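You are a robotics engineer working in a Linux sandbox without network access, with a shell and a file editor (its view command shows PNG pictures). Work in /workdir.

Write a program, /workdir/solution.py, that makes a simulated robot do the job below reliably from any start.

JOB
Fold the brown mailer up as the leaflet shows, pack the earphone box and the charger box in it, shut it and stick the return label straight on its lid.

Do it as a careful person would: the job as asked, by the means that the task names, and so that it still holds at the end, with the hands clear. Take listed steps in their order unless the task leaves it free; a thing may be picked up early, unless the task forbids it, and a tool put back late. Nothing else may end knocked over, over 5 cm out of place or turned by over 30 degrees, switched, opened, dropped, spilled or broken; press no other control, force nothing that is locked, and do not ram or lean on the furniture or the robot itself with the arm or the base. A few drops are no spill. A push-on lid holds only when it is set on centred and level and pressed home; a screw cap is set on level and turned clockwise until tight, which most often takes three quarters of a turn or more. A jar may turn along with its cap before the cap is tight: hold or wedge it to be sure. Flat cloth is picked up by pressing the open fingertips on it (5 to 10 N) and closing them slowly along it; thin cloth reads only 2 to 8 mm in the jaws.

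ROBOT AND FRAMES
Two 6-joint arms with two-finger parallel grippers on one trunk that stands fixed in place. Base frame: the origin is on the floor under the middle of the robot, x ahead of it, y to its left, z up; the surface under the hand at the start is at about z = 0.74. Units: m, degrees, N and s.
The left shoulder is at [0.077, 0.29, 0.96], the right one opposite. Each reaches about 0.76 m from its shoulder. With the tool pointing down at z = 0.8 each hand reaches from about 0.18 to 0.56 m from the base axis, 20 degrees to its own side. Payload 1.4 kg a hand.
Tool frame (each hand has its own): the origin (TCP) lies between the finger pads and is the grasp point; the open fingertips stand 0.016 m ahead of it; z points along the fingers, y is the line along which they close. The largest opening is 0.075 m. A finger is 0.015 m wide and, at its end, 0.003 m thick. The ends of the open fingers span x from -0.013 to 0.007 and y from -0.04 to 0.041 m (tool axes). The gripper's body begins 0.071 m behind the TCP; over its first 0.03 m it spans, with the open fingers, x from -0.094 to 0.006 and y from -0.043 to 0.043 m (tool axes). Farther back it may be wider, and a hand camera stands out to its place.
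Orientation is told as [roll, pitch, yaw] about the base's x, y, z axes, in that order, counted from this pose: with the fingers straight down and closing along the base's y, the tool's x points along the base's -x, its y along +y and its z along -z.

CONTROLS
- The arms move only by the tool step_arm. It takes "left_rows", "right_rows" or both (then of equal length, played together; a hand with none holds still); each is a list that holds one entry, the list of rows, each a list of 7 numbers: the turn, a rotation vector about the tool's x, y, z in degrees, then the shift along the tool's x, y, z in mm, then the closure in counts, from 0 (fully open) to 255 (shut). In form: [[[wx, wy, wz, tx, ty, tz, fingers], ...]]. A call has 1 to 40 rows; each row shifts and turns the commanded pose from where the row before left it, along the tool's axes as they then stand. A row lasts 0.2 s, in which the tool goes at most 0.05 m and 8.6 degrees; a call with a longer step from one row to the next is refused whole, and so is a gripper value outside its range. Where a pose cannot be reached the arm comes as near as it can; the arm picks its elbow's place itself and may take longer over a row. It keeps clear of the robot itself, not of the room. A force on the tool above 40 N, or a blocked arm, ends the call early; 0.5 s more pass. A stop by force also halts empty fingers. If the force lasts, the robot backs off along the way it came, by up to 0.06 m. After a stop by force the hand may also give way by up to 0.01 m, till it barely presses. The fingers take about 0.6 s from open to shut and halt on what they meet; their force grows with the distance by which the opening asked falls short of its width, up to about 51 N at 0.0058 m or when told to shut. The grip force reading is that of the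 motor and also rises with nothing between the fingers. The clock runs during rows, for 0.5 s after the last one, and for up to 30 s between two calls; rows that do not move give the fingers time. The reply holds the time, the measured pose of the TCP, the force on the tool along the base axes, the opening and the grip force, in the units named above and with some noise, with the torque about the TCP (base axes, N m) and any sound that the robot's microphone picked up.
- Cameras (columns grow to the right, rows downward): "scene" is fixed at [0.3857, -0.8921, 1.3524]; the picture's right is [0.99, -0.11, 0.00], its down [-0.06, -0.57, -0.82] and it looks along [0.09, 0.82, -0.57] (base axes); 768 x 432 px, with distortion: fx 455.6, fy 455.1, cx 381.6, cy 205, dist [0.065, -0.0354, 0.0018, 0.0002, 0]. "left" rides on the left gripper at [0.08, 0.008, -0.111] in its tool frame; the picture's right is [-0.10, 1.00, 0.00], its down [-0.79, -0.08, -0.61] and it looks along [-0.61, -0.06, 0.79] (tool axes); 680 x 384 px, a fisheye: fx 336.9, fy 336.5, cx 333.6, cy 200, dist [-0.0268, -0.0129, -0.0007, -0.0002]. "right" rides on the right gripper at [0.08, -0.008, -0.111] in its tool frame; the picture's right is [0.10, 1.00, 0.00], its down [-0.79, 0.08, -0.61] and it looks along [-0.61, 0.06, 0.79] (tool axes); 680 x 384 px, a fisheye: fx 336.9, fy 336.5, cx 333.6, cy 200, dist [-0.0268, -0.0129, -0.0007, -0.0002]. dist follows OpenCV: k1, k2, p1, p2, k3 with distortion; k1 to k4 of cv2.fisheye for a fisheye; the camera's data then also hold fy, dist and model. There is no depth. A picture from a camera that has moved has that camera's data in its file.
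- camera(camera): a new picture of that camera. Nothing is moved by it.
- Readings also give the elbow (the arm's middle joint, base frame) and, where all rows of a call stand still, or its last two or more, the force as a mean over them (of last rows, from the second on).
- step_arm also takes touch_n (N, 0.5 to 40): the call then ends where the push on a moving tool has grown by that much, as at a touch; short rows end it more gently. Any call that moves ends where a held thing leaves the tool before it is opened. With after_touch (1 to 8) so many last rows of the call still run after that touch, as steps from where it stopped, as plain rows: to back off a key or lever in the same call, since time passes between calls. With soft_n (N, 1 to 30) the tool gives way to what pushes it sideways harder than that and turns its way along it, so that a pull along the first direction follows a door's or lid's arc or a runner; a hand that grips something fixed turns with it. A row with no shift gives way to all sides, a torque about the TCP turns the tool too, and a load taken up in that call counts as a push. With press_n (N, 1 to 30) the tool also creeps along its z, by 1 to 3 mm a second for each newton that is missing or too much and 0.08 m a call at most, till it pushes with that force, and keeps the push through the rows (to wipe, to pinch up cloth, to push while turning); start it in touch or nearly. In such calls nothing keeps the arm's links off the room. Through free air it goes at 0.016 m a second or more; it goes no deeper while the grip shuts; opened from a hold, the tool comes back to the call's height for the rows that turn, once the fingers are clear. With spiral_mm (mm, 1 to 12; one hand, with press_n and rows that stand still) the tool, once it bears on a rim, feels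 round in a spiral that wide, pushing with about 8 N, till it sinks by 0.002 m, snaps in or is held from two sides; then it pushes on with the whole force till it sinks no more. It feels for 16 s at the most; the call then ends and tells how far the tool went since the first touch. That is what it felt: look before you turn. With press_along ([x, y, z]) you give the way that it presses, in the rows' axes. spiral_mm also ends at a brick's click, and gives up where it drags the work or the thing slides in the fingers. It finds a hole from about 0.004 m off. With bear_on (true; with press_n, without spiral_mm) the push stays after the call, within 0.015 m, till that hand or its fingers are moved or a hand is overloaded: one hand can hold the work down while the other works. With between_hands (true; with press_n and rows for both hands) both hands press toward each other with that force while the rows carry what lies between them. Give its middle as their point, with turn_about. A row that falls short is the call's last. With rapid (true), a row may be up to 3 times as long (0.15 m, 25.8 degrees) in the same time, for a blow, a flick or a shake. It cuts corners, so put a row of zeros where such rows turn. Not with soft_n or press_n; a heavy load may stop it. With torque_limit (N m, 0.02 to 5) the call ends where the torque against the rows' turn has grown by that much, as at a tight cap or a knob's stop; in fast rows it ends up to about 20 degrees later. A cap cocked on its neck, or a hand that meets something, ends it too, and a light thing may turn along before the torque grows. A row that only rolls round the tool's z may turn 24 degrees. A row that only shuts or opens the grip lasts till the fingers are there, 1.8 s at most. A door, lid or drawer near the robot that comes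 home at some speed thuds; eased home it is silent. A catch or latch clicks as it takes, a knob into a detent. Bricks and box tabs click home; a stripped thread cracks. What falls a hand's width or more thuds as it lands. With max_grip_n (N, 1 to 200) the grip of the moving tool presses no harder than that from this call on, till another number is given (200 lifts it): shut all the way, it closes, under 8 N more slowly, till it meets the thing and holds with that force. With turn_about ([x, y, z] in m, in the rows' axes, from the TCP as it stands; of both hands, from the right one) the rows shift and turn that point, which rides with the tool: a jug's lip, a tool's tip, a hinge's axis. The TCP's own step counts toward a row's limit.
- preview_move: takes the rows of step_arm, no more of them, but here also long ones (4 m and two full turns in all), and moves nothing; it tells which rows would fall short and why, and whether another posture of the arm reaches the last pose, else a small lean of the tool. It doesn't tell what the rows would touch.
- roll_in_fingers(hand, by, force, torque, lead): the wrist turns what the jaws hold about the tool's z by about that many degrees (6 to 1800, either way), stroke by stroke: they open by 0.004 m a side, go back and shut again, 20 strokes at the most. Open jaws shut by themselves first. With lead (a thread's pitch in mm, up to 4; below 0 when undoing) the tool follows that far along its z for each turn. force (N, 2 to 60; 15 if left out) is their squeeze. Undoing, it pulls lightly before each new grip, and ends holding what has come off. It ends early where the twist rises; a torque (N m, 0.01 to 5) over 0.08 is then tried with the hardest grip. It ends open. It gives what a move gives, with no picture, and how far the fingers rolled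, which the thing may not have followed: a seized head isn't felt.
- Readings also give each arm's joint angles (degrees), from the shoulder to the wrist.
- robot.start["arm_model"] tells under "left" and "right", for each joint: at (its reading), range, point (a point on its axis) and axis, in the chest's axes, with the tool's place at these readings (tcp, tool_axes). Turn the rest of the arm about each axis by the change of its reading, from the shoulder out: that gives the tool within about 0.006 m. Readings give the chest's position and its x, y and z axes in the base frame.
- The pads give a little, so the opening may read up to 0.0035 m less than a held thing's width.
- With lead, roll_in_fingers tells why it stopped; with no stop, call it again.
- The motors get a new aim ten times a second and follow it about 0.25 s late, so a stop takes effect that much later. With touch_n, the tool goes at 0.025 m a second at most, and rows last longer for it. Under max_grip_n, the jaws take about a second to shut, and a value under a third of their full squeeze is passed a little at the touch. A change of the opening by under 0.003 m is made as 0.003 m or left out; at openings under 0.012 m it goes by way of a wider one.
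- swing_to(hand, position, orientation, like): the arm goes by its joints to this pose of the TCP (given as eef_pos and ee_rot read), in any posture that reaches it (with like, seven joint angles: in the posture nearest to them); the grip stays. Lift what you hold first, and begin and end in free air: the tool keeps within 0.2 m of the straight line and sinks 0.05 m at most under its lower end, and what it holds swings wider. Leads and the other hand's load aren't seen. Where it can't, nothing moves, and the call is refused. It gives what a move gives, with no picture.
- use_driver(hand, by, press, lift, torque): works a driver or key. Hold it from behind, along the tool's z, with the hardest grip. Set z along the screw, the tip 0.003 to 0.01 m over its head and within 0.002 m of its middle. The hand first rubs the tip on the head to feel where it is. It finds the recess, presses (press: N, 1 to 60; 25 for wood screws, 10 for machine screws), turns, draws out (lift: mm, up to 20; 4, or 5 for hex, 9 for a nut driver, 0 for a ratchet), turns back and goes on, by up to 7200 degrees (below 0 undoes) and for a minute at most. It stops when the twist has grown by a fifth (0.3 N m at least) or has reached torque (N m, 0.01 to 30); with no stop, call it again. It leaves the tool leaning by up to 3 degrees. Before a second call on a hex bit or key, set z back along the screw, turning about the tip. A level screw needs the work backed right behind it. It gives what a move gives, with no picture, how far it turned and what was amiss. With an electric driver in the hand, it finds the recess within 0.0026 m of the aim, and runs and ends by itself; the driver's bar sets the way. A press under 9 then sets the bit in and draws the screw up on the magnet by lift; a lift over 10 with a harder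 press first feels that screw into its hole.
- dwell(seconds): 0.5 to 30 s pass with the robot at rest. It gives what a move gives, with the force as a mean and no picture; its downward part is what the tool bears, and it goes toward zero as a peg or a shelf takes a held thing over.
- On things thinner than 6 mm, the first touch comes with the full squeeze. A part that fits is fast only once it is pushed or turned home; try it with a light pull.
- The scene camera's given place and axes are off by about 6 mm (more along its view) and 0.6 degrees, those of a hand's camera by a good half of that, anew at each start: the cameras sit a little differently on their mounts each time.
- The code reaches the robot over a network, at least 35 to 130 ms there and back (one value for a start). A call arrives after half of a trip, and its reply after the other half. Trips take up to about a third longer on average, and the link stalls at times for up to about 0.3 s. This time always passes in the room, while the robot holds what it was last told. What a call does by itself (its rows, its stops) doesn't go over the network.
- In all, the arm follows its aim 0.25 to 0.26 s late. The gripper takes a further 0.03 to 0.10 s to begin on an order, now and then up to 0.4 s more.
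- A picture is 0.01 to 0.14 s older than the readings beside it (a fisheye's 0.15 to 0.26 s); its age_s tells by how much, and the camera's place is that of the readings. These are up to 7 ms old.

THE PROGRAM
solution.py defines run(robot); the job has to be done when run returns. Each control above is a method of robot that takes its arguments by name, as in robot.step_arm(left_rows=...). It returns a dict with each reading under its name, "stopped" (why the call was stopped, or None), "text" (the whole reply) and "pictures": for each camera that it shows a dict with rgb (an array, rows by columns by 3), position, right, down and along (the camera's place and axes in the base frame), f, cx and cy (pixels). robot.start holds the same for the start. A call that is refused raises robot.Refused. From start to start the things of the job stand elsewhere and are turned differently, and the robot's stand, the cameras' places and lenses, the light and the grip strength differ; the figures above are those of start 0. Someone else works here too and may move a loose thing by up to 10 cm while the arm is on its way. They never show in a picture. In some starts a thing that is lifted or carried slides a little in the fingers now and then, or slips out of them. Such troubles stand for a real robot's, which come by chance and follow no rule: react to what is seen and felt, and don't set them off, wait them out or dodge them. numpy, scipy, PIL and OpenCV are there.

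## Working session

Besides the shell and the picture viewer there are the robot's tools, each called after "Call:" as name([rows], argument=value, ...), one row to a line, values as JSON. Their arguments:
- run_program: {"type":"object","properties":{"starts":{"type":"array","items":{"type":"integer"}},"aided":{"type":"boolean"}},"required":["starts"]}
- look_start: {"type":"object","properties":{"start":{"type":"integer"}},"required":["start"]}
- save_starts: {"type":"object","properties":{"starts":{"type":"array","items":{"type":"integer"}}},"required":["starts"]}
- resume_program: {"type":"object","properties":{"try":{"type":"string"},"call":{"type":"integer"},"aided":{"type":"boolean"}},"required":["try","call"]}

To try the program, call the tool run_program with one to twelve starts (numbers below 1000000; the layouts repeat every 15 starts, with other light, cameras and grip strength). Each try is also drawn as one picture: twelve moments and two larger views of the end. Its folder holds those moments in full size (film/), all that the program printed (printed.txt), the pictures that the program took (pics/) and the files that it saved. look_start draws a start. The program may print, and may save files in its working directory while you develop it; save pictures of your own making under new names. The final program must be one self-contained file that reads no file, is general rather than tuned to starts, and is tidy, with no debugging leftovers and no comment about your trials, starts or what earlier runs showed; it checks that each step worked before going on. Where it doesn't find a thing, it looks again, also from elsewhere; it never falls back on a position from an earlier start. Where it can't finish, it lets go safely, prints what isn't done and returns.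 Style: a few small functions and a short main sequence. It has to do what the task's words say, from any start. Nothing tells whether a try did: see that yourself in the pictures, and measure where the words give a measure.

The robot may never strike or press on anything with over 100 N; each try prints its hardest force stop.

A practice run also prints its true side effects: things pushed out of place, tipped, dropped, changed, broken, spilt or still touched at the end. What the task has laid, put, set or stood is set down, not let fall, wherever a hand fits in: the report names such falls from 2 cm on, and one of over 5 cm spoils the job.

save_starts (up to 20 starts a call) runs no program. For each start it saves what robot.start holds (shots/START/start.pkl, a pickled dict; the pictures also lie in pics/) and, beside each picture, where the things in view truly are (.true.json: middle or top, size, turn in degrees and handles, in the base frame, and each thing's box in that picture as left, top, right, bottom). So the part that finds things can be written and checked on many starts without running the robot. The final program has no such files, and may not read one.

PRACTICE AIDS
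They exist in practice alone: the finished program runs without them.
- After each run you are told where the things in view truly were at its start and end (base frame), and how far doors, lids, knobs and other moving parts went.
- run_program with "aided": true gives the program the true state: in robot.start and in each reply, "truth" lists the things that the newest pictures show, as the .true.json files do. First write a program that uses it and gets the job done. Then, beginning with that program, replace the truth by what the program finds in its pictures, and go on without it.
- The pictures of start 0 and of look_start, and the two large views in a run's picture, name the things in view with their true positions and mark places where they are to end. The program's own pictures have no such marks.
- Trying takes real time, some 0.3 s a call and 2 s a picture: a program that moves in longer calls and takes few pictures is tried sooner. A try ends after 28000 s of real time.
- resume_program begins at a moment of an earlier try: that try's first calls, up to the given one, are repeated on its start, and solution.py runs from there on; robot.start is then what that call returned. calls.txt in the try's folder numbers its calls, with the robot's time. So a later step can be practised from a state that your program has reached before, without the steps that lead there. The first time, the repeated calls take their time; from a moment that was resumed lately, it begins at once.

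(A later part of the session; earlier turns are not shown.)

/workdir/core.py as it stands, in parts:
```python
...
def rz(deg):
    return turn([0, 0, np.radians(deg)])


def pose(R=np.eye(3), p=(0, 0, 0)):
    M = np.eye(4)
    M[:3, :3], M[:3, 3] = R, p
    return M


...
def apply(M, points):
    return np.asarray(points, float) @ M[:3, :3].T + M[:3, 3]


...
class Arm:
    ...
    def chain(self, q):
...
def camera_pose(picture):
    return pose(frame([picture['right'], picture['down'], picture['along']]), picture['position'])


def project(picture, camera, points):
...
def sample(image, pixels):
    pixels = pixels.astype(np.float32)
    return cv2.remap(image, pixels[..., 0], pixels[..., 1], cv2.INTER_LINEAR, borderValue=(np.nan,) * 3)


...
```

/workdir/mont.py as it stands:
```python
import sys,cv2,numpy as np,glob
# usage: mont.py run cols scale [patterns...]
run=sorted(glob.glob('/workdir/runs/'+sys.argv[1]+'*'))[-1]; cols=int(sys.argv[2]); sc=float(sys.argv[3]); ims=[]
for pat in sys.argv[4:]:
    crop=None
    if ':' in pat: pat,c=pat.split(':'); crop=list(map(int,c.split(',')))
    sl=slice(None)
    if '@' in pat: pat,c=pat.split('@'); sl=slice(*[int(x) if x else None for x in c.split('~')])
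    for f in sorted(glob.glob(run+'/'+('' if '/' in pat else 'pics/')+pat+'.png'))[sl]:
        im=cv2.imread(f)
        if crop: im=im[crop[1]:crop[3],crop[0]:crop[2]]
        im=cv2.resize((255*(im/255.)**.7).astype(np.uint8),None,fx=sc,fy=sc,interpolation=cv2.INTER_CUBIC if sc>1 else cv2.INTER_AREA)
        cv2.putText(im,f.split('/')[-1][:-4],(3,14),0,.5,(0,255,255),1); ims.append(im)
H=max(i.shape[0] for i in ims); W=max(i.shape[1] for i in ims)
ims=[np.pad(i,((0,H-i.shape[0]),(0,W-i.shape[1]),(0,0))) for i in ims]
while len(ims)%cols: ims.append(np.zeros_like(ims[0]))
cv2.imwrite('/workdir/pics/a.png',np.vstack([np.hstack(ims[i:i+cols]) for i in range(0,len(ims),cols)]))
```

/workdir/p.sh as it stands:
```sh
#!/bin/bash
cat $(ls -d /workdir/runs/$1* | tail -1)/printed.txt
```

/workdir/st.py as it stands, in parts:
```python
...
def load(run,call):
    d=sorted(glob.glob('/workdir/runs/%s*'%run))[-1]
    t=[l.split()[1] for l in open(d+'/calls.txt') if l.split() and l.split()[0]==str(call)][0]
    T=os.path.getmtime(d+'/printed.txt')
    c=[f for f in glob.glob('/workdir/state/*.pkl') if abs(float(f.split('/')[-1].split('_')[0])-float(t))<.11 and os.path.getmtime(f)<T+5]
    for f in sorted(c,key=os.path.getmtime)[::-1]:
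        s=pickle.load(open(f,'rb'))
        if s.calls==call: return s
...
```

View /workdir/runs/071_start8/film.png

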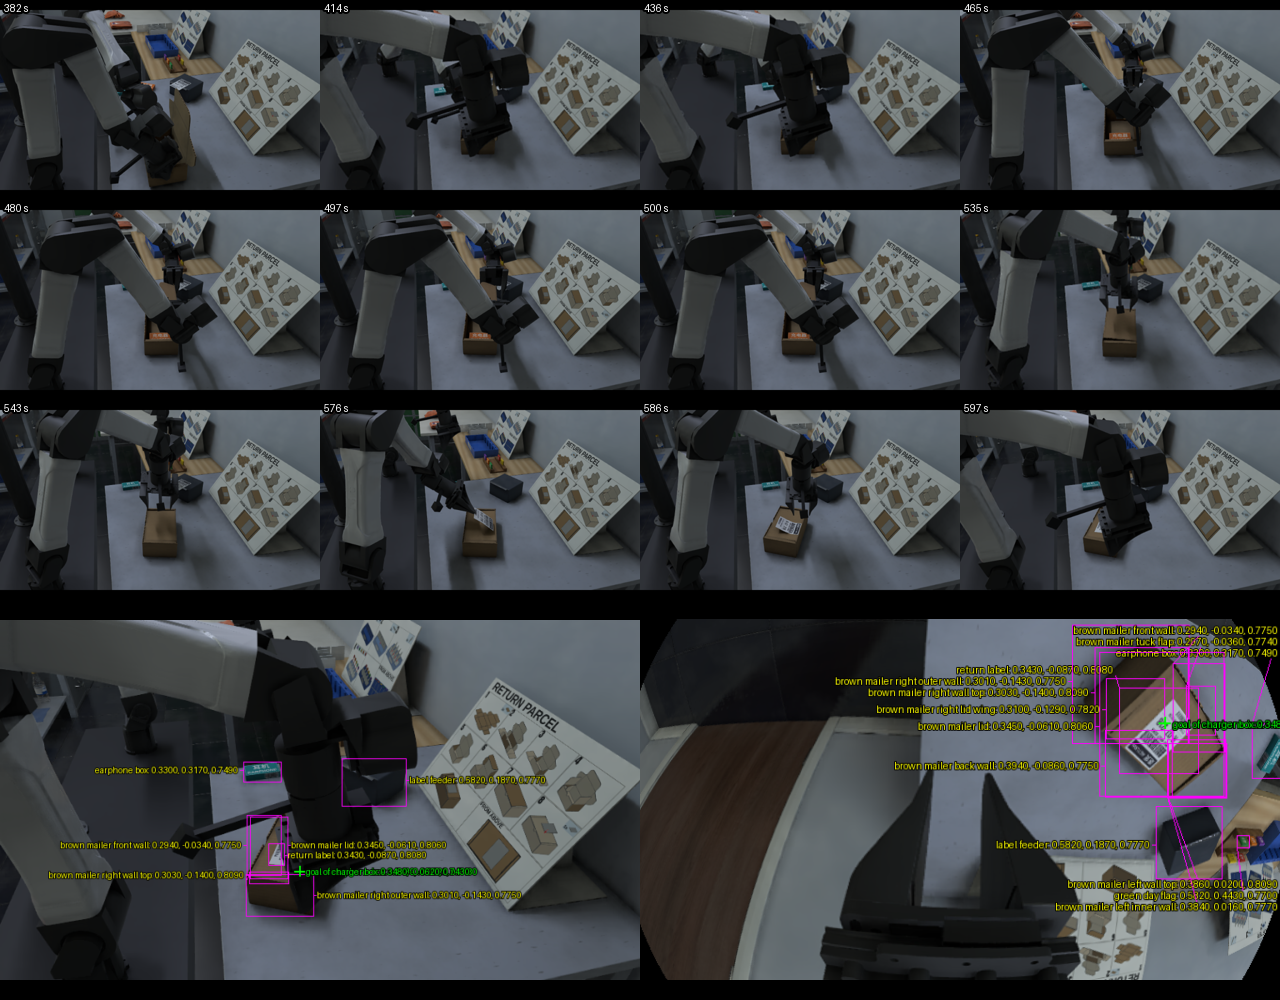

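```bash
cd /workdir; ls runs/071_start8/pics | grep png | tail -14 | tr '\n' ' '; python3 mont.py 071 3 .75 '*@-11~-2'; ./p.sh | grep -v insist | tail -19 | head -3 | cut -c1-200; tail -32 runs/071_start8/calls.txt | cut -c1-150
```

```text
556_right.png 557_right.png 560_right.png 562_right.png 566_right.png 567_right.png 568_scene.png 569_left.png 571_right.png 575_right.png 576_scene.png 578_right.png 580_right.png 582_scene.png   ANG near 502 (None, None, None) 
near 502 {'name': 'return label', 'centre': [0.547, 0.166, 0.815], 'size': [0.06, 0.085, 0.0], 'yaw': -59.0, 'tilt': 0, 'foot_top_z': [0.814, 0.816]} [-226.8   43.6   75.4] [ 1.9 -1.   0.3] 0.0303
  ANG shut 505  
495 549.3 s step_arm
496 553.5 s step_arm
497 554.3 s step_arm
498 554.3 s camera
499 561.1 s step_arm
500 561.9 s step_arm
501 561.9 s camera
502 562.0 s camera
503 563.6 s step_arm
504 566.6 s step_arm
505 566.6 s camera
506 570.4 s step_arm
507 570.5 s camera
508 575.1 s step_arm
509 575.9 s step_arm
510 575.9 s camera
511 576.0 s camera
512 576.0 s camera
513 576.1 s camera
514 578.7 s step_arm
515 578.8 s camera
516 580.0 s step_arm
517 582.4 s step_arm
518 585.8 s step_arm
519 585.8 s camera
520 585.9 s camera
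521 589.7 s step_arm
522 589.8 s camera
523 593.0 s step_arm
524 593.0 s camera
525 596.9 s step_arm
526 597.0 s camera
```

View /workdir/pics/a.png

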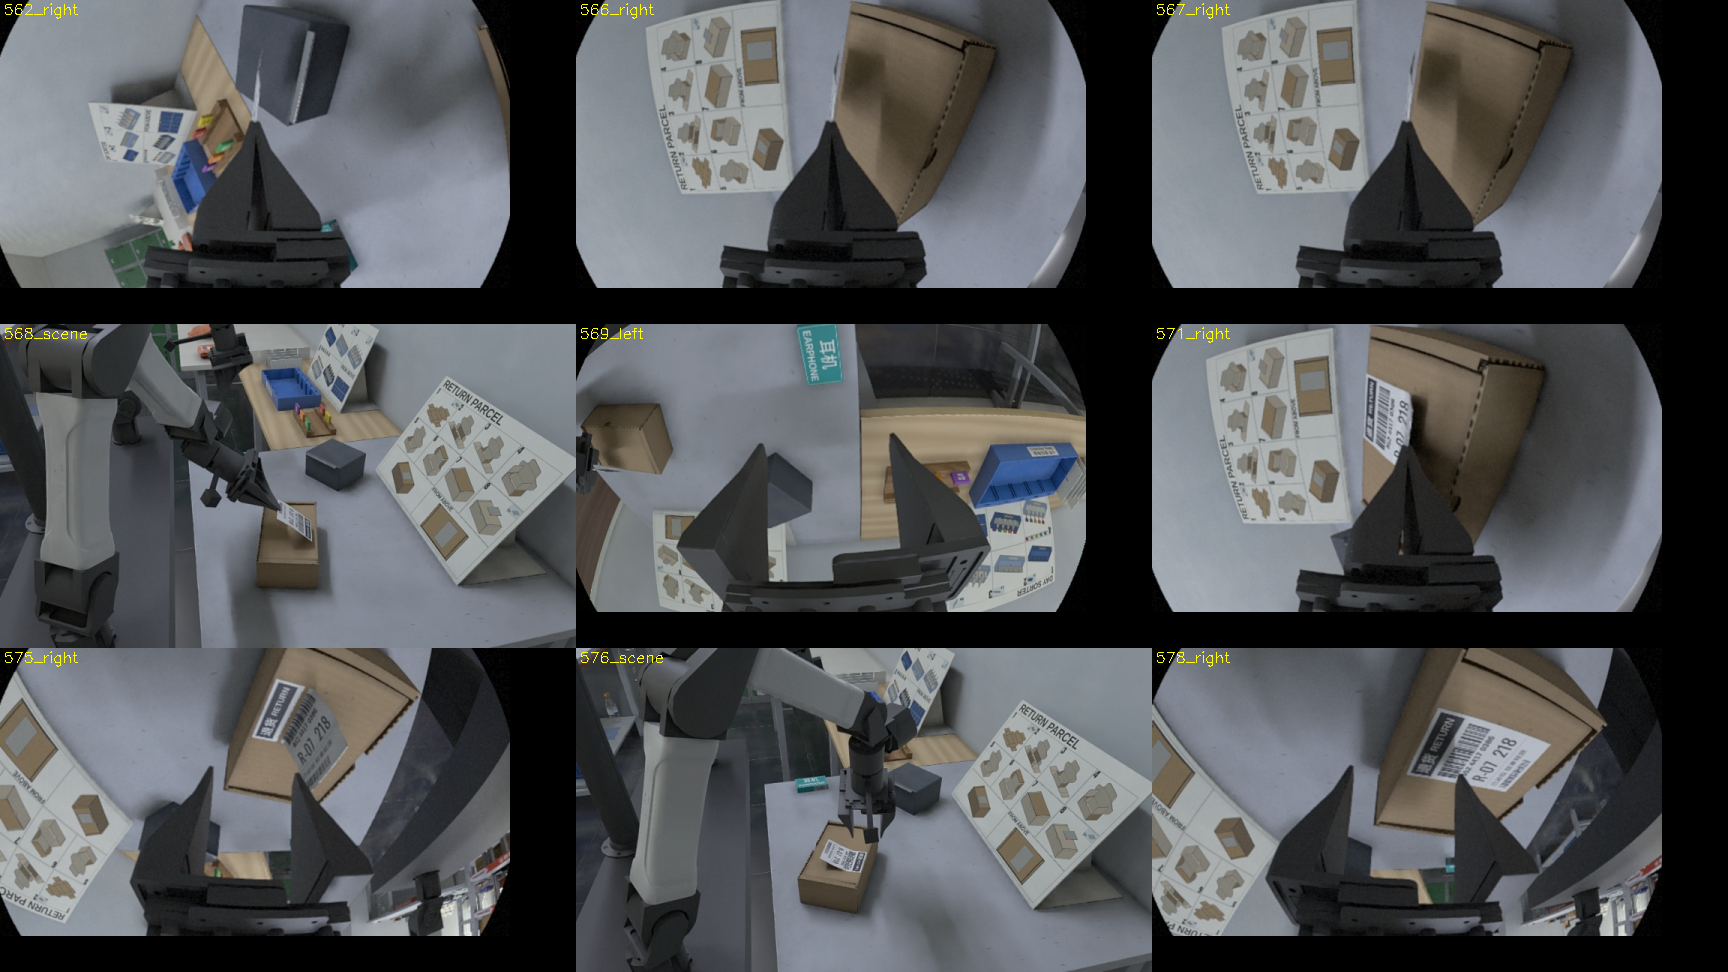

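```bash
cd /workdir; python3 top.py; python3 - <<'E'
import pickle,numpy as np
for i in range(15):
    st=pickle.load(open(f'/workdir/shots/{i}/start.pkl','rb')); p=st['pictures']['scene']
    print(i,np.round(p['position'],2),np.round(p['along'],2),round(p['f']),st['left_eef_pos'],st['right_eef_pos'])
print(list(st),list(p))
E
```

```text
0 [ 0.39 -0.89  1.35] [ 0.09  0.82 -0.57] 456 [0.31, 0.1202, 0.9562] [0.3048, -0.134, 0.9905]
1 [ 0.39 -0.76  1.42] [ 0.11  0.77 -0.62] 518 [0.2634, 0.461, 0.9785] [0.3453, -0.1898, 0.9558]
2 [ 0.16 -0.87  1.39] [ 0.36  0.75 -0.56] 528 [0.3583, 0.1648, 0.9562] [0.3096, -0.1208, 0.9564]
3 [ 0.17 -0.87  1.88] [ 0.22  0.58 -0.79] 599 [0.2719, 0.4483, 0.9568] [0.2846, -0.174, 1.0117]
4 [ 0.37 -0.55  1.47] [ 0.13  0.72 -0.68] 514 [0.2244, 0.5014, 1.0011] [0.3246, -0.0829, 0.9567]
5 [0.33 0.55 1.65] [ 0.2  -0.65 -0.74] 599 [0.2941, 0.4133, 0.9539] [0.3328, -0.2104, 0.9554]
6 [-0.01 -1.02  1.51] [ 0.32  0.81 -0.49] 599 [0.2885, 0.1679, 1.0024] [0.3221, -0.082, 0.9565]
7 [ 0.16 -0.89  1.73] [ 0.24  0.66 -0.71] 599 [0.3553, 0.4796, 0.9557] [0.3531, -0.175, 0.9565]
8 [ 0.24 -0.68  1.35] [ 0.19  0.81 -0.56] 534 [0.3255, 0.2247, 0.9554] [0.2584, -0.093, 1.0135]
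9 [ 0.19 -0.66  1.57] [ 0.19  0.68 -0.71] 566 [0.305, 0.1384, 0.9557] [0.3135, -0.1155, 0.9558]
10 [ 0.28 -0.69  1.45] [ 0.21  0.73 -0.65] 528 [0.3156, 0.1078, 0.985] [0.3096, -0.1267, 0.9564]
11 [0.38 0.56 1.42] [ 0.07 -0.78 -0.62] 577 [0.2692, 0.0403, 0.957] [0.3034, -0.2513, 0.955]
12 [0.32 0.67 1.4 ] [ 0.11 -0.77 -0.63] 592 [0.3186, 0.0927, 0.9563] [0.3028, -0.252, 1.0268]
13 [ 0.22 -0.65  1.51] [ 0.16  0.71 -0.69] 526 [0.3329, 0.2127, 0.9554] [0.271, -0.0398, 0.995]
14 [-0.14  0.82  2.29] [ 0.31 -0.5  -0.81] 599 [0.2935, 0.4137, 0.954] [0.3031, -0.2536, 1.0212]
['stopped', 'text', 't', 'left_eef_pos', 'left_ee_rot', 'left_contact_force', 'left_ft_torque', 'left_opening', 'left_grasp_force', 'left_joint angles', 'left_elbow', 'right_eef_pos', 'right_ee_rot', 'right_contact_force', 'right_ft_torque', 'right_opening', 'right_grasp_force', 'right_joint angles', 'right_elbow', 'chest position', 'chest axes', 'pictures', 'arm_model'] ['position', 'right', 'down', 'along', 'f', 'cx', 'cy', 'fy', 'dist', 'model', 'age_s', 'rgb']
```

View /workdir/pics/a.png

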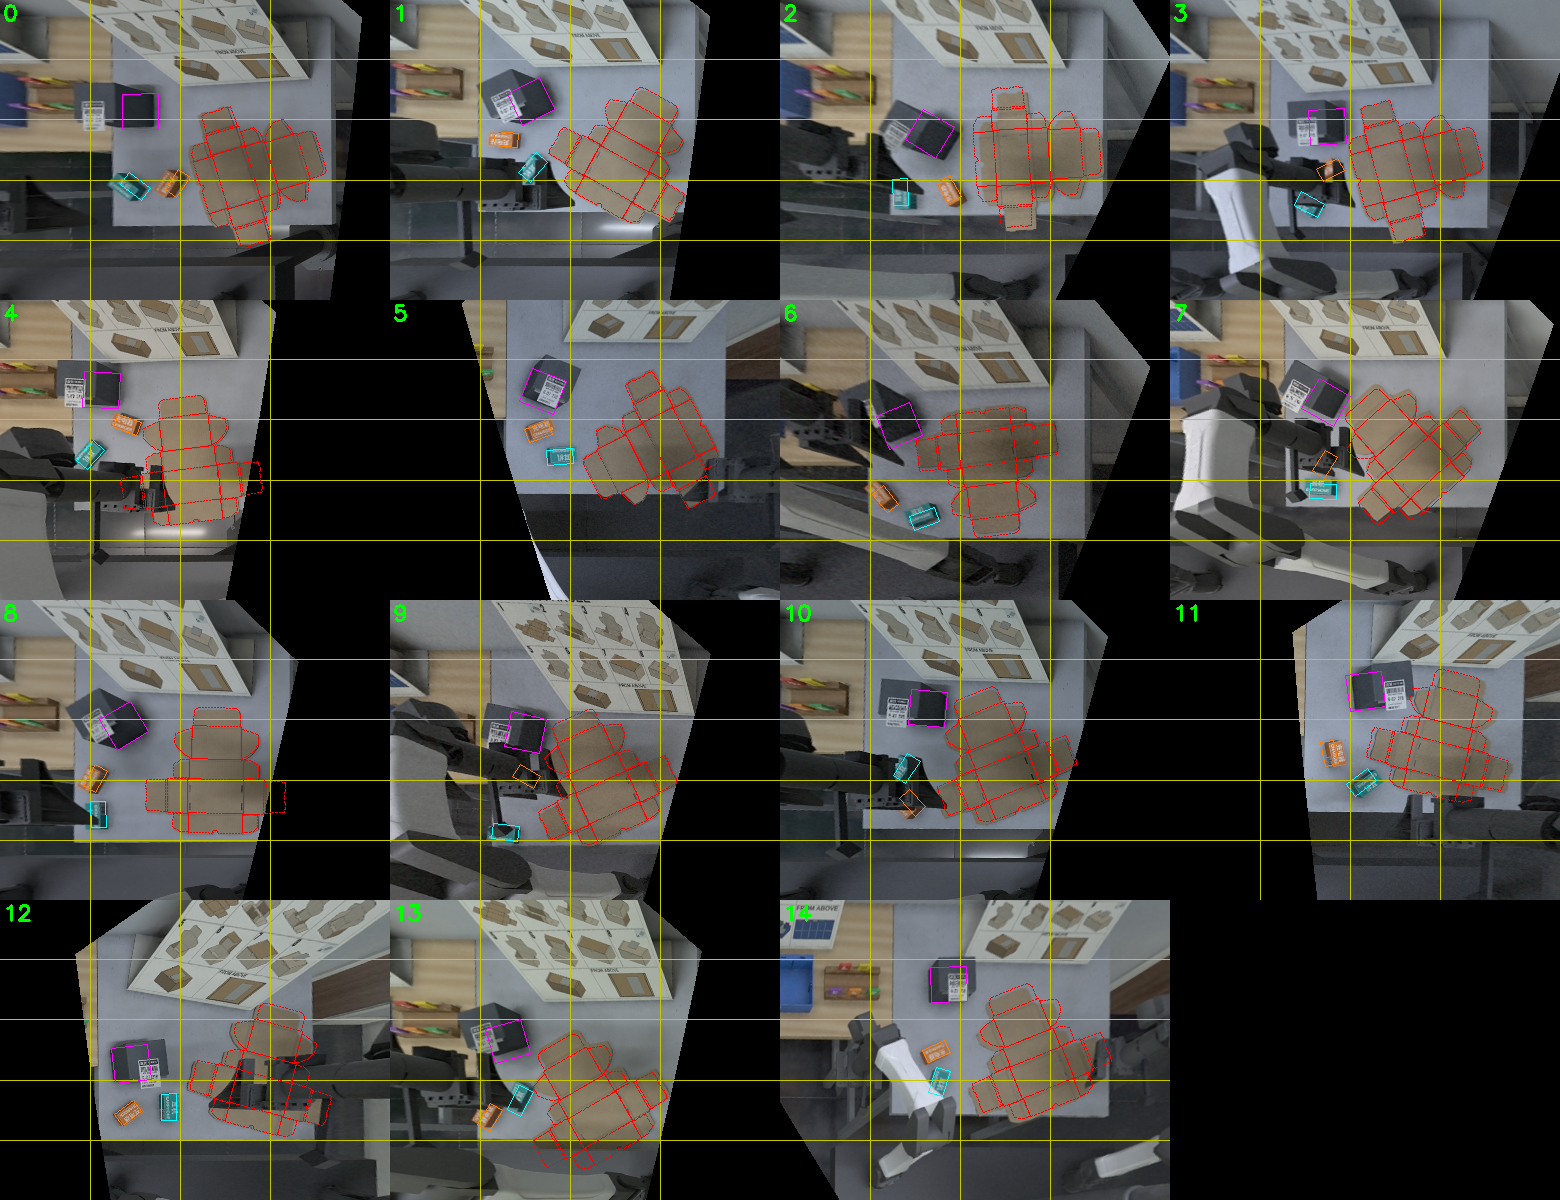

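```bash
cd /workdir; python3 - <<'E'
import pickle,json,glob
from job import *
np.set_printoptions(precision=4,suppress=True,linewidth=170)
for i in (8,3):
  st=pickle.load(open(f'shots/{i}/start.pkl','rb'))
  for side in ('left','right'):
    a=Arm(st,side)
    for q in (np.zeros(6),np.radians([0,90,90,0,90,0])):
        F,ax,p=a.chain(q); print(i,side,np.degrees(q)); print(np.c_[ax,p]); print(F[:3])
    print(np.degrees(a.range).T)
    break
for i in range(15):
    T={}
    for f in glob.glob(f'shots/{i}/pics/*.true.json'): T.update({t['name']:t for t in json.load(open(f))['things']})
    print(i,[(T[n]['centre'][2],T[n]['size']) for n in ('brown mailer','earphone box','charger box','return label') if n in T], [n for n in T if 'mailer' not in n and 'flag' not in n])
E
```

```text
8 left [0. 0. 0. 0. 0. 0.]
[[ 0.      0.     -1.      0.0599  0.3001  0.9191]
 [-0.      1.      0.      0.0799  0.3001  0.96  ]
 [-0.      1.     -0.      0.0799  0.3001  1.224 ]
 [-0.      1.      0.      0.02    0.3001  1.469 ]
 [-1.     -0.      0.0001 -0.0195  0.3001  1.543 ]
 [-0.      1.      0.0001  0.02    0.2648  1.5429]]
[[ 1.     -0.      0.      0.0639]
 [ 0.     -0.0001 -1.      0.1338]
 [ 0.      1.     -0.0001  1.543 ]]
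8 left [ 0. 90. 90.  0. 90.  0.]
[[ 0.      0.     -1.      0.0599  0.3001  0.9191]
 [-0.      1.      0.      0.0799  0.3001  0.96  ]
 [-0.      1.      0.      0.3439  0.3001  0.9599]
 [-0.      1.      0.      0.4039  0.3001  0.715 ]
 [ 1.      0.     -0.0001  0.4433  0.3001  0.641 ]
 [ 0.      0.0001  1.      0.4039  0.3001  0.6057]]
[[-1.      0.     -0.      0.3599]
 [ 0.      1.     -0.0001  0.3001]
 [ 0.     -0.0001 -1.      0.4746]]
[[-148.  -88.    2.  -88.    2. -118.]
 [ 173.  118.  175.   88.  178.  118.]]
3 left [0. 0. 0. 0. 0. 0.]
[[ 0.      0.     -1.      0.06    0.2997  0.9192]
 [ 0.0001  1.      0.      0.08    0.2996  0.9601]
 [ 0.0001  1.     -0.      0.08    0.2997  1.2241]
 [ 0.0001  1.      0.      0.0199  0.2996  1.4691]
 [-1.      0.0001 -0.0001 -0.0196  0.2997  1.5431]
 [ 0.      1.     -0.0001  0.02    0.2644  1.5431]]
[[ 1.     -0.0001 -0.0001  0.0639]
 [-0.0001  0.0001 -1.      0.1334]
 [ 0.0001  1.      0.0001  1.5431]]
3 left [ 0. 90. 90.  0. 90.  0.]
[[ 0.      0.     -1.      0.06    0.2997  0.9192]
 [ 0.0001  1.      0.      0.08    0.2996  0.9601]
 [ 0.0001  1.     -0.      0.344   0.2997  0.9602]
 [ 0.0001  1.     -0.      0.4041  0.2996  0.7151]
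 [ 1.     -0.0001  0.0001  0.4436  0.2997  0.6411]
 [-0.     -0.0001  1.      0.404   0.2997  0.6058]]
[[-1.      0.0001  0.0001  0.3601]
 [ 0.0001  1.      0.0001  0.2997]
 [-0.0001  0.0001 -1.      0.4748]]
[[-148.  -88.    2.  -88.    2. -118.]
 [ 173.  118.  175.   88.  178.  118.]]
0 [(0.741, [0.186, 0.113, 0.003]), (0.749, [0.088, 0.05, 0.018]), (0.75, [0.08, 0.046, 0.02]), (0.815, [0.06, 0.085, 0.0])] ['earphone box', 'charger box', 'return label']
1 [(0.741, [0.186, 0.113, 0.003]), (0.749, [0.088, 0.05, 0.018]), (0.75, [0.08, 0.046, 0.02]), (0.815, [0.06, 0.085, 0.0])] ['earphone box', 'charger box', 'return label']
2 [(0.741, [0.186, 0.113, 0.003]), (0.749, [0.088, 0.05, 0.018]), (0.75, [0.08, 0.046, 0.02]), (0.815, [0.06, 0.085, 0.0])] ['earphone box', 'charger box', 'return label', 'label feeder']
3 [(0.741, [0.186, 0.113, 0.003]), (0.749, [0.088, 0.05, 0.018]), (0.75, [0.08, 0.046, 0.02]), (0.815, [0.06, 0.085, 0.0])] ['earphone box', 'charger box', 'return label']
4 [(0.741, [0.186, 0.113, 0.003]), (0.749, [0.088, 0.05, 0.018]), (0.75, [0.08, 0.046, 0.02]), (0.815, [0.06, 0.085, 0.0])] ['earphone box', 'charger box', 'return label']
5 [(0.741, [0.186, 0.113, 0.003]), (0.749, [0.088, 0.05, 0.018]), (0.75, [0.08, 0.046, 0.02]), (0.815, [0.06, 0.085, 0.0])] ['earphone box', 'charger box', 'return label']
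6 [(0.741, [0.186, 0.113, 0.003]), (0.749, [0.088, 0.05, 0.018]), (0.75, [0.08, 0.046, 0.02]), (0.815, [0.06, 0.085, 0.0])] ['earphone box', 'charger box', 'return label']
7 [(0.741, [0.186, 0.113, 0.003]), (0.749, [0.088, 0.05, 0.018]), (0.75, [0.08, 0.046, 0.02]), (0.815, [0.06, 0.085, 0.0])] ['earphone box', 'charger box', 'return label']
8 [(0.741, [0.186, 0.113, 0.003]), (0.749, [0.088, 0.05, 0.018]), (0.75, [0.08, 0.046, 0.02]), (0.815, [0.06, 0.085, 0.0])] ['earphone box', 'charger box', 'return label', 'label feeder']
9 [(0.741, [0.186, 0.113, 0.003]), (0.749, [0.088, 0.05, 0.018]), (0.75, [0.08, 0.046, 0.02]), (0.815, [0.06, 0.085, 0.0])] ['earphone box', 'charger box', 'return label']
10 [(0.741, [0.186, 0.113, 0.003]), (0.749, [0.088, 0.05, 0.018]), (0.75, [0.08, 0.046, 0.02]), (0.815, [0.06, 0.085, 0.0])] ['earphone box', 'charger box', 'return label']
11 [(0.741, [0.186, 0.113, 0.003]), (0.749, [0.088, 0.05, 0.018]), (0.75, [0.08, 0.046, 0.02]), (0.815, [0.06, 0.085, 0.0])] ['earphone box', 'charger box', 'return label']
12 [(0.741, [0.186, 0.113, 0.003]), (0.749, [0.088, 0.05, 0.018]), (0.75, [0.08, 0.046, 0.02]), (0.815, [0.06, 0.085, 0.0])] ['earphone box', 'charger box', 'return label', 'label feeder']
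13 [(0.741, [0.186, 0.113, 0.003]), (0.749, [0.088, 0.05, 0.018]), (0.75, [0.08, 0.046, 0.02]), (0.815, [0.06, 0.085, 0.0])] ['earphone box', 'charger box', 'return label', 'label feeder']
14 [(0.741, [0.186, 0.113, 0.003]), (0.749, [0.088, 0.05, 0.018]), (0.75, [0.08, 0.046, 0.02]), (0.815, [0.06, 0.085, 0.0])] ['earphone box', 'charger box', 'return label']
```

Call:
save_starts(starts=[105,106,107,108,109,110,111,112,113,114,115,116,117,118,119,120,121,122,123,124])

```text
shots/105: start.pkl, pics/000_scene.true.json, pics/000_right.true.json, pics/000_left.true.json
shots/106: start.pkl, pics/000_scene.true.json, pics/000_right.true.json, pics/000_left.true.json
shots/107: start.pkl, pics/000_scene.true.json, pics/000_right.true.json, pics/000_left.true.json
shots/108: start.pkl, pics/000_scene.true.json, pics/000_right.true.json, pics/000_left.true.json
shots/109: start.pkl, pics/000_scene.true.json, pics/000_right.true.json, pics/000_left.true.json
shots/110: start.pkl, pics/000_scene.true.json, pics/000_right.true.json, pics/000_left.true.json
shots/111: start.pkl, pics/000_scene.true.json, pics/000_right.true.json, pics/000_left.true.json
shots/112: start.pkl, pics/000_scene.true.json, pics/000_right.true.json, pics/000_left.true.json
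shots/113: start.pkl, pics/000_scene.true.json, pics/000_right.true.json, pics/000_left.true.json
shots/114: start.pkl, pics/000_scene.true.json, pics/000_right.true.json, pics/000_left.true.json
shots/115: start.pkl, pics/000_scene.true.json, pics/000_right.true.json, pics/000_left.true.json
shots/116: start.pkl, pics/000_scene.true.json, pics/000_right.true.json, pics/000_left.true.json
shots/117: start.pkl, pics/000_scene.true.json, pics/000_right.true.json, pics/000_left.true.json
shots/118: start.pkl, pics/000_scene.true.json, pics/000_right.true.json, pics/000_left.true.json
shots/119: start.pkl, pics/000_scene.true.json, pics/000_right.true.json, pics/000_left.true.json
shots/120: start.pkl, pics/000_scene.true.json, pics/000_right.true.json, pics/000_left.true.json
shots/121: start.pkl, pics/000_scene.true.json, pics/000_right.true.json, pics/000_left.true.json
shots/122: start.pkl, pics/000_scene.true.json, pics/000_right.true.json, pics/000_left.true.json
shots/123: start.pkl, pics/000_scene.true.json, pics/000_right.true.json, pics/000_left.true.json
shots/124: start.pkl, pics/000_scene.true.json, pics/000_right.true.json, pics/000_left.true.json
```

```bash
cd /workdir; python3 mont.py 070 2 1.2 '392_left' '396_left'
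```

```text
(no output)
```

View /workdir/pics/a.png

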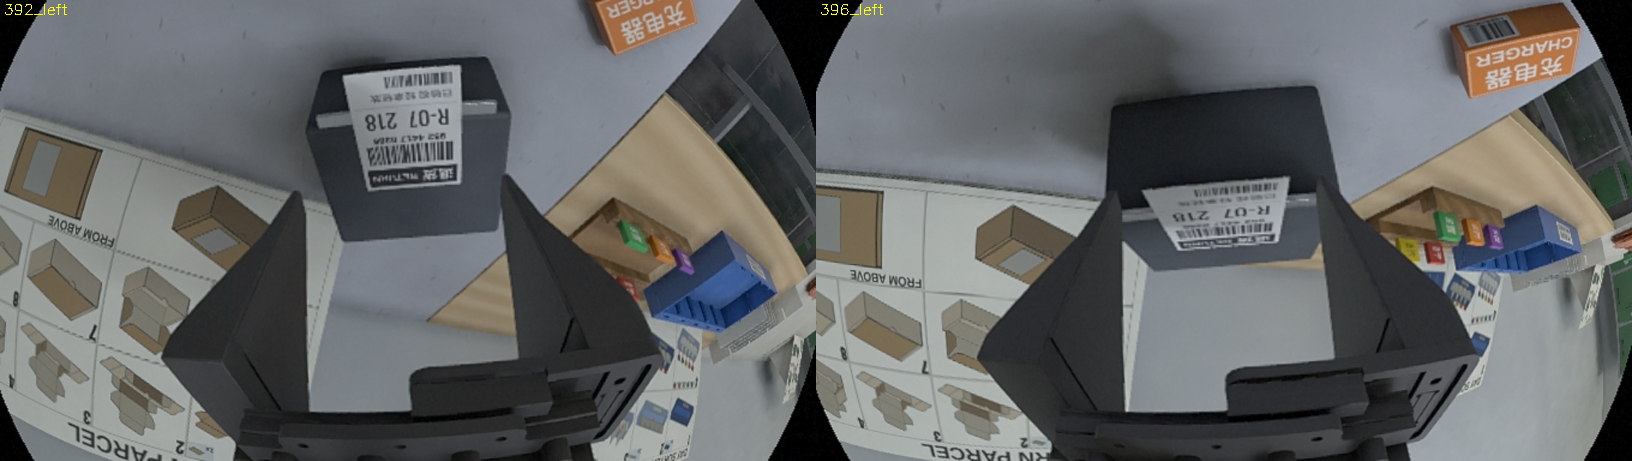

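```bash
cd /workdir; cat > t4.py <<'E'
import pickle,json,glob
from model import *
np.set_printoptions(precision=3,suppress=True,linewidth=200)
def load(i):
    st=pickle.load(open(f'shots/{i}/start.pkl','rb')); T={}
    for f in glob.glob(f'shots/{i}/pics/*.true.json'): T.update({t['name']:t for t in json.load(open(f))['things']})
    return st,T
IDS=list(range(15))+list(range(105,125))
if __name__=='__main__':
  rng=np.random.default_rng(0)
  for i in IDS:
    st,T=load(i); m=T['brown mailer']; M=pose(rz(m['yaw']),m['centre']); out=[]
    for c in ('scene','left','right'):
        p=st['pictures'][c]; C=camera_pose(p); im=cv2.GaussianBlur(p['rgb'].astype(np.float32),(0,0),1.5)
        def col(P):
            v=sample(im,project(p,C,P)[:,None])[:,0]; v=v[np.isfinite(v[:,0])&(v.sum(1)>25)]
            return v
        card=col(apply(M,rng.uniform([-.07,-.08,0],[.07,.2,0],(300,3))))
        tab=col(rng.uniform([.36,-.38,.74],[.62,.15,.74],(900,3))); tab=tab[(tab[:,0]-tab[:,2])/tab.sum(1)<.04]
        if len(card)<20 or len(tab)<20: out.append(' '*30); continue
        a,b=np.median(card,0),np.percentile(tab,70,axis=0); n=a/b
        out.append('%4.0f %6.3f %5.3f|%5.3f %4.2f  '%(b.mean(),(b[0]-b[2])/b.sum(),(a[0]-a[2])/a.sum(),(n[0]-n[2])/n.sum(),n.mean()))
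    print('%3d'%i,*out)
E
python3 t4.py
```

```text
  0   95 -0.047 0.130|0.173 0.61    122 -0.042 0.130|0.169 0.69    109 -0.026 0.150|0.174 0.68  
  1  131 -0.080 0.090|0.167 0.75    159 -0.067 0.100|0.165 0.70    144 -0.062 0.102|0.163 0.76  
  2  111 -0.045 0.113|0.154 0.68    130 -0.022 0.149|0.169 0.61    118 -0.031 0.144|0.174 0.62  
  3  104 -0.072 0.092|0.159 0.71    122 -0.052 0.097|0.145 0.66    117 -0.080 0.089|0.164 0.73  
  4  103 -0.009 0.153|0.161 0.93    116 -0.037 0.120|0.155 0.86    104 -0.019 0.146|0.165 1.11  
  5  112 -0.092 0.095|0.182 0.57    144 -0.089 0.083|0.168 0.65    138 -0.086 0.096|0.178 0.56  
  6   75 -0.034 0.137|0.168 0.80     85 -0.063 0.110|0.169 0.77     94 -0.056 0.106|0.159 0.82  
  7  109 -0.047 0.146|0.193 0.81    141 -0.003 0.165|0.167 0.60    163 -0.051 0.112|0.162 0.68  
  8  101 -0.058 0.111|0.166 0.74     94 -0.041 0.121|0.160 0.79    103 -0.052 0.106|0.155 0.82  
  9   78 -0.027 0.131|0.155 0.92     88 -0.039 0.110|0.148 0.91     72 -0.040 0.114|0.152 1.03  
 10   79 -0.067 0.105|0.169 0.78     99 -0.065 0.104|0.166 0.81     96 -0.037 0.127|0.162 0.84  
 11  129 -0.080 0.097|0.172 0.64    140 -0.067 0.108|0.171 0.62    124 -0.063 0.105|0.166 0.69  
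 12  100 -0.052 -0.013|0.039 0.38     92 -0.035 0.126|0.159 0.80    109 -0.035 0.130|0.163 0.81  
 13   96 -0.032 0.127|0.160 0.87     71 -0.067 0.096|0.161 0.96     95 -0.036 0.123|0.158 0.95  
 14  116 -0.058 0.116|0.170 0.68    121 -0.064 0.109|0.170 0.69    136 -0.076 0.093|0.167 0.68  
105  118 -0.044 0.134|0.175 0.65    138 -0.046 0.127|0.170 0.60    122 -0.043 0.129|0.170 0.66  
106  110 -0.060 0.116|0.174 0.67    143 -0.081 0.084|0.164 0.69    124 -0.037 0.130|0.165 0.61  
107  103 -0.054 0.109|0.159 0.80    106 -0.060 0.101|0.157 0.91    109 -0.056 0.107|0.159 0.90  
108  105 -0.050 0.127|0.173 0.59    110 -0.069 0.097|0.163 0.62    110 -0.024 0.164|0.184 0.53  
109   85 -0.037 0.120|0.155 0.96    108 -0.040 0.121|0.158 0.78     90 -0.022 0.137|0.158 0.96  
110  150 -0.085 0.080|0.161 0.73    156 -0.103 0.052|0.152 0.73    155 -0.089 0.077|0.163 0.73  
111   91 -0.024 0.149|0.171 0.70     86 -0.022 0.117|0.138 0.82     88 -0.027 0.129|0.156 0.96  
112  102 -0.058 0.118|0.174 0.59    129 -0.063 0.113|0.173 0.62    127 -0.092 0.103|0.196 0.73  
113  109 -0.055 0.119|0.172 0.70    116 -0.065 0.082|0.144 0.78    124 -0.039 0.128|0.165 0.75  
114   79 -0.019 0.131|0.149 1.09    107 -0.011 0.145|0.155 0.91     98 -0.031 0.119|0.149 1.02  
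115   92  0.011 0.177|0.167 0.79     93 -0.043 0.127|0.168 0.84     95 -0.033 0.127|0.160 0.90  
116   99 -0.033 0.144|0.174 0.69    122 -0.011 0.159|0.169 0.73    145 -0.045 0.119|0.162 0.73  
117   83 -0.032 0.130|0.161 0.74     98 -0.061 0.106|0.164 0.77    108 -0.055 0.113|0.165 0.76  
118  133 -0.077 0.061|0.135 0.74    111 -0.076 0.085|0.157 0.88    111 -0.070 0.088|0.153 0.89  
119   91 -0.067 0.102|0.166 0.76    124 -0.077 0.098|0.172 0.74    116 -0.054 0.120|0.171 0.73  
120  105 -0.047 0.126|0.170 0.68    101 -0.044 0.136|0.176 0.68    121 -0.062 0.111|0.170 0.65  
121  125 -0.042 0.136|0.175 0.60    141 -0.041 0.137|0.175 0.60    133 -0.005 0.167|0.172 0.62  
122  101 -0.014 0.156|0.169 0.67    111 -0.011 0.164|0.174 0.67    110 -0.030 0.142|0.170 0.68  
123  120 -0.052 0.123|0.171 0.66    119 -0.062 0.110|0.168 0.66    133 -0.035 0.138|0.170 0.70  
124   97 -0.059 0.091|0.149 0.95    122 -0.094 0.055|0.147 0.83     88 -0.057 0.083|0.141 1.15  
```

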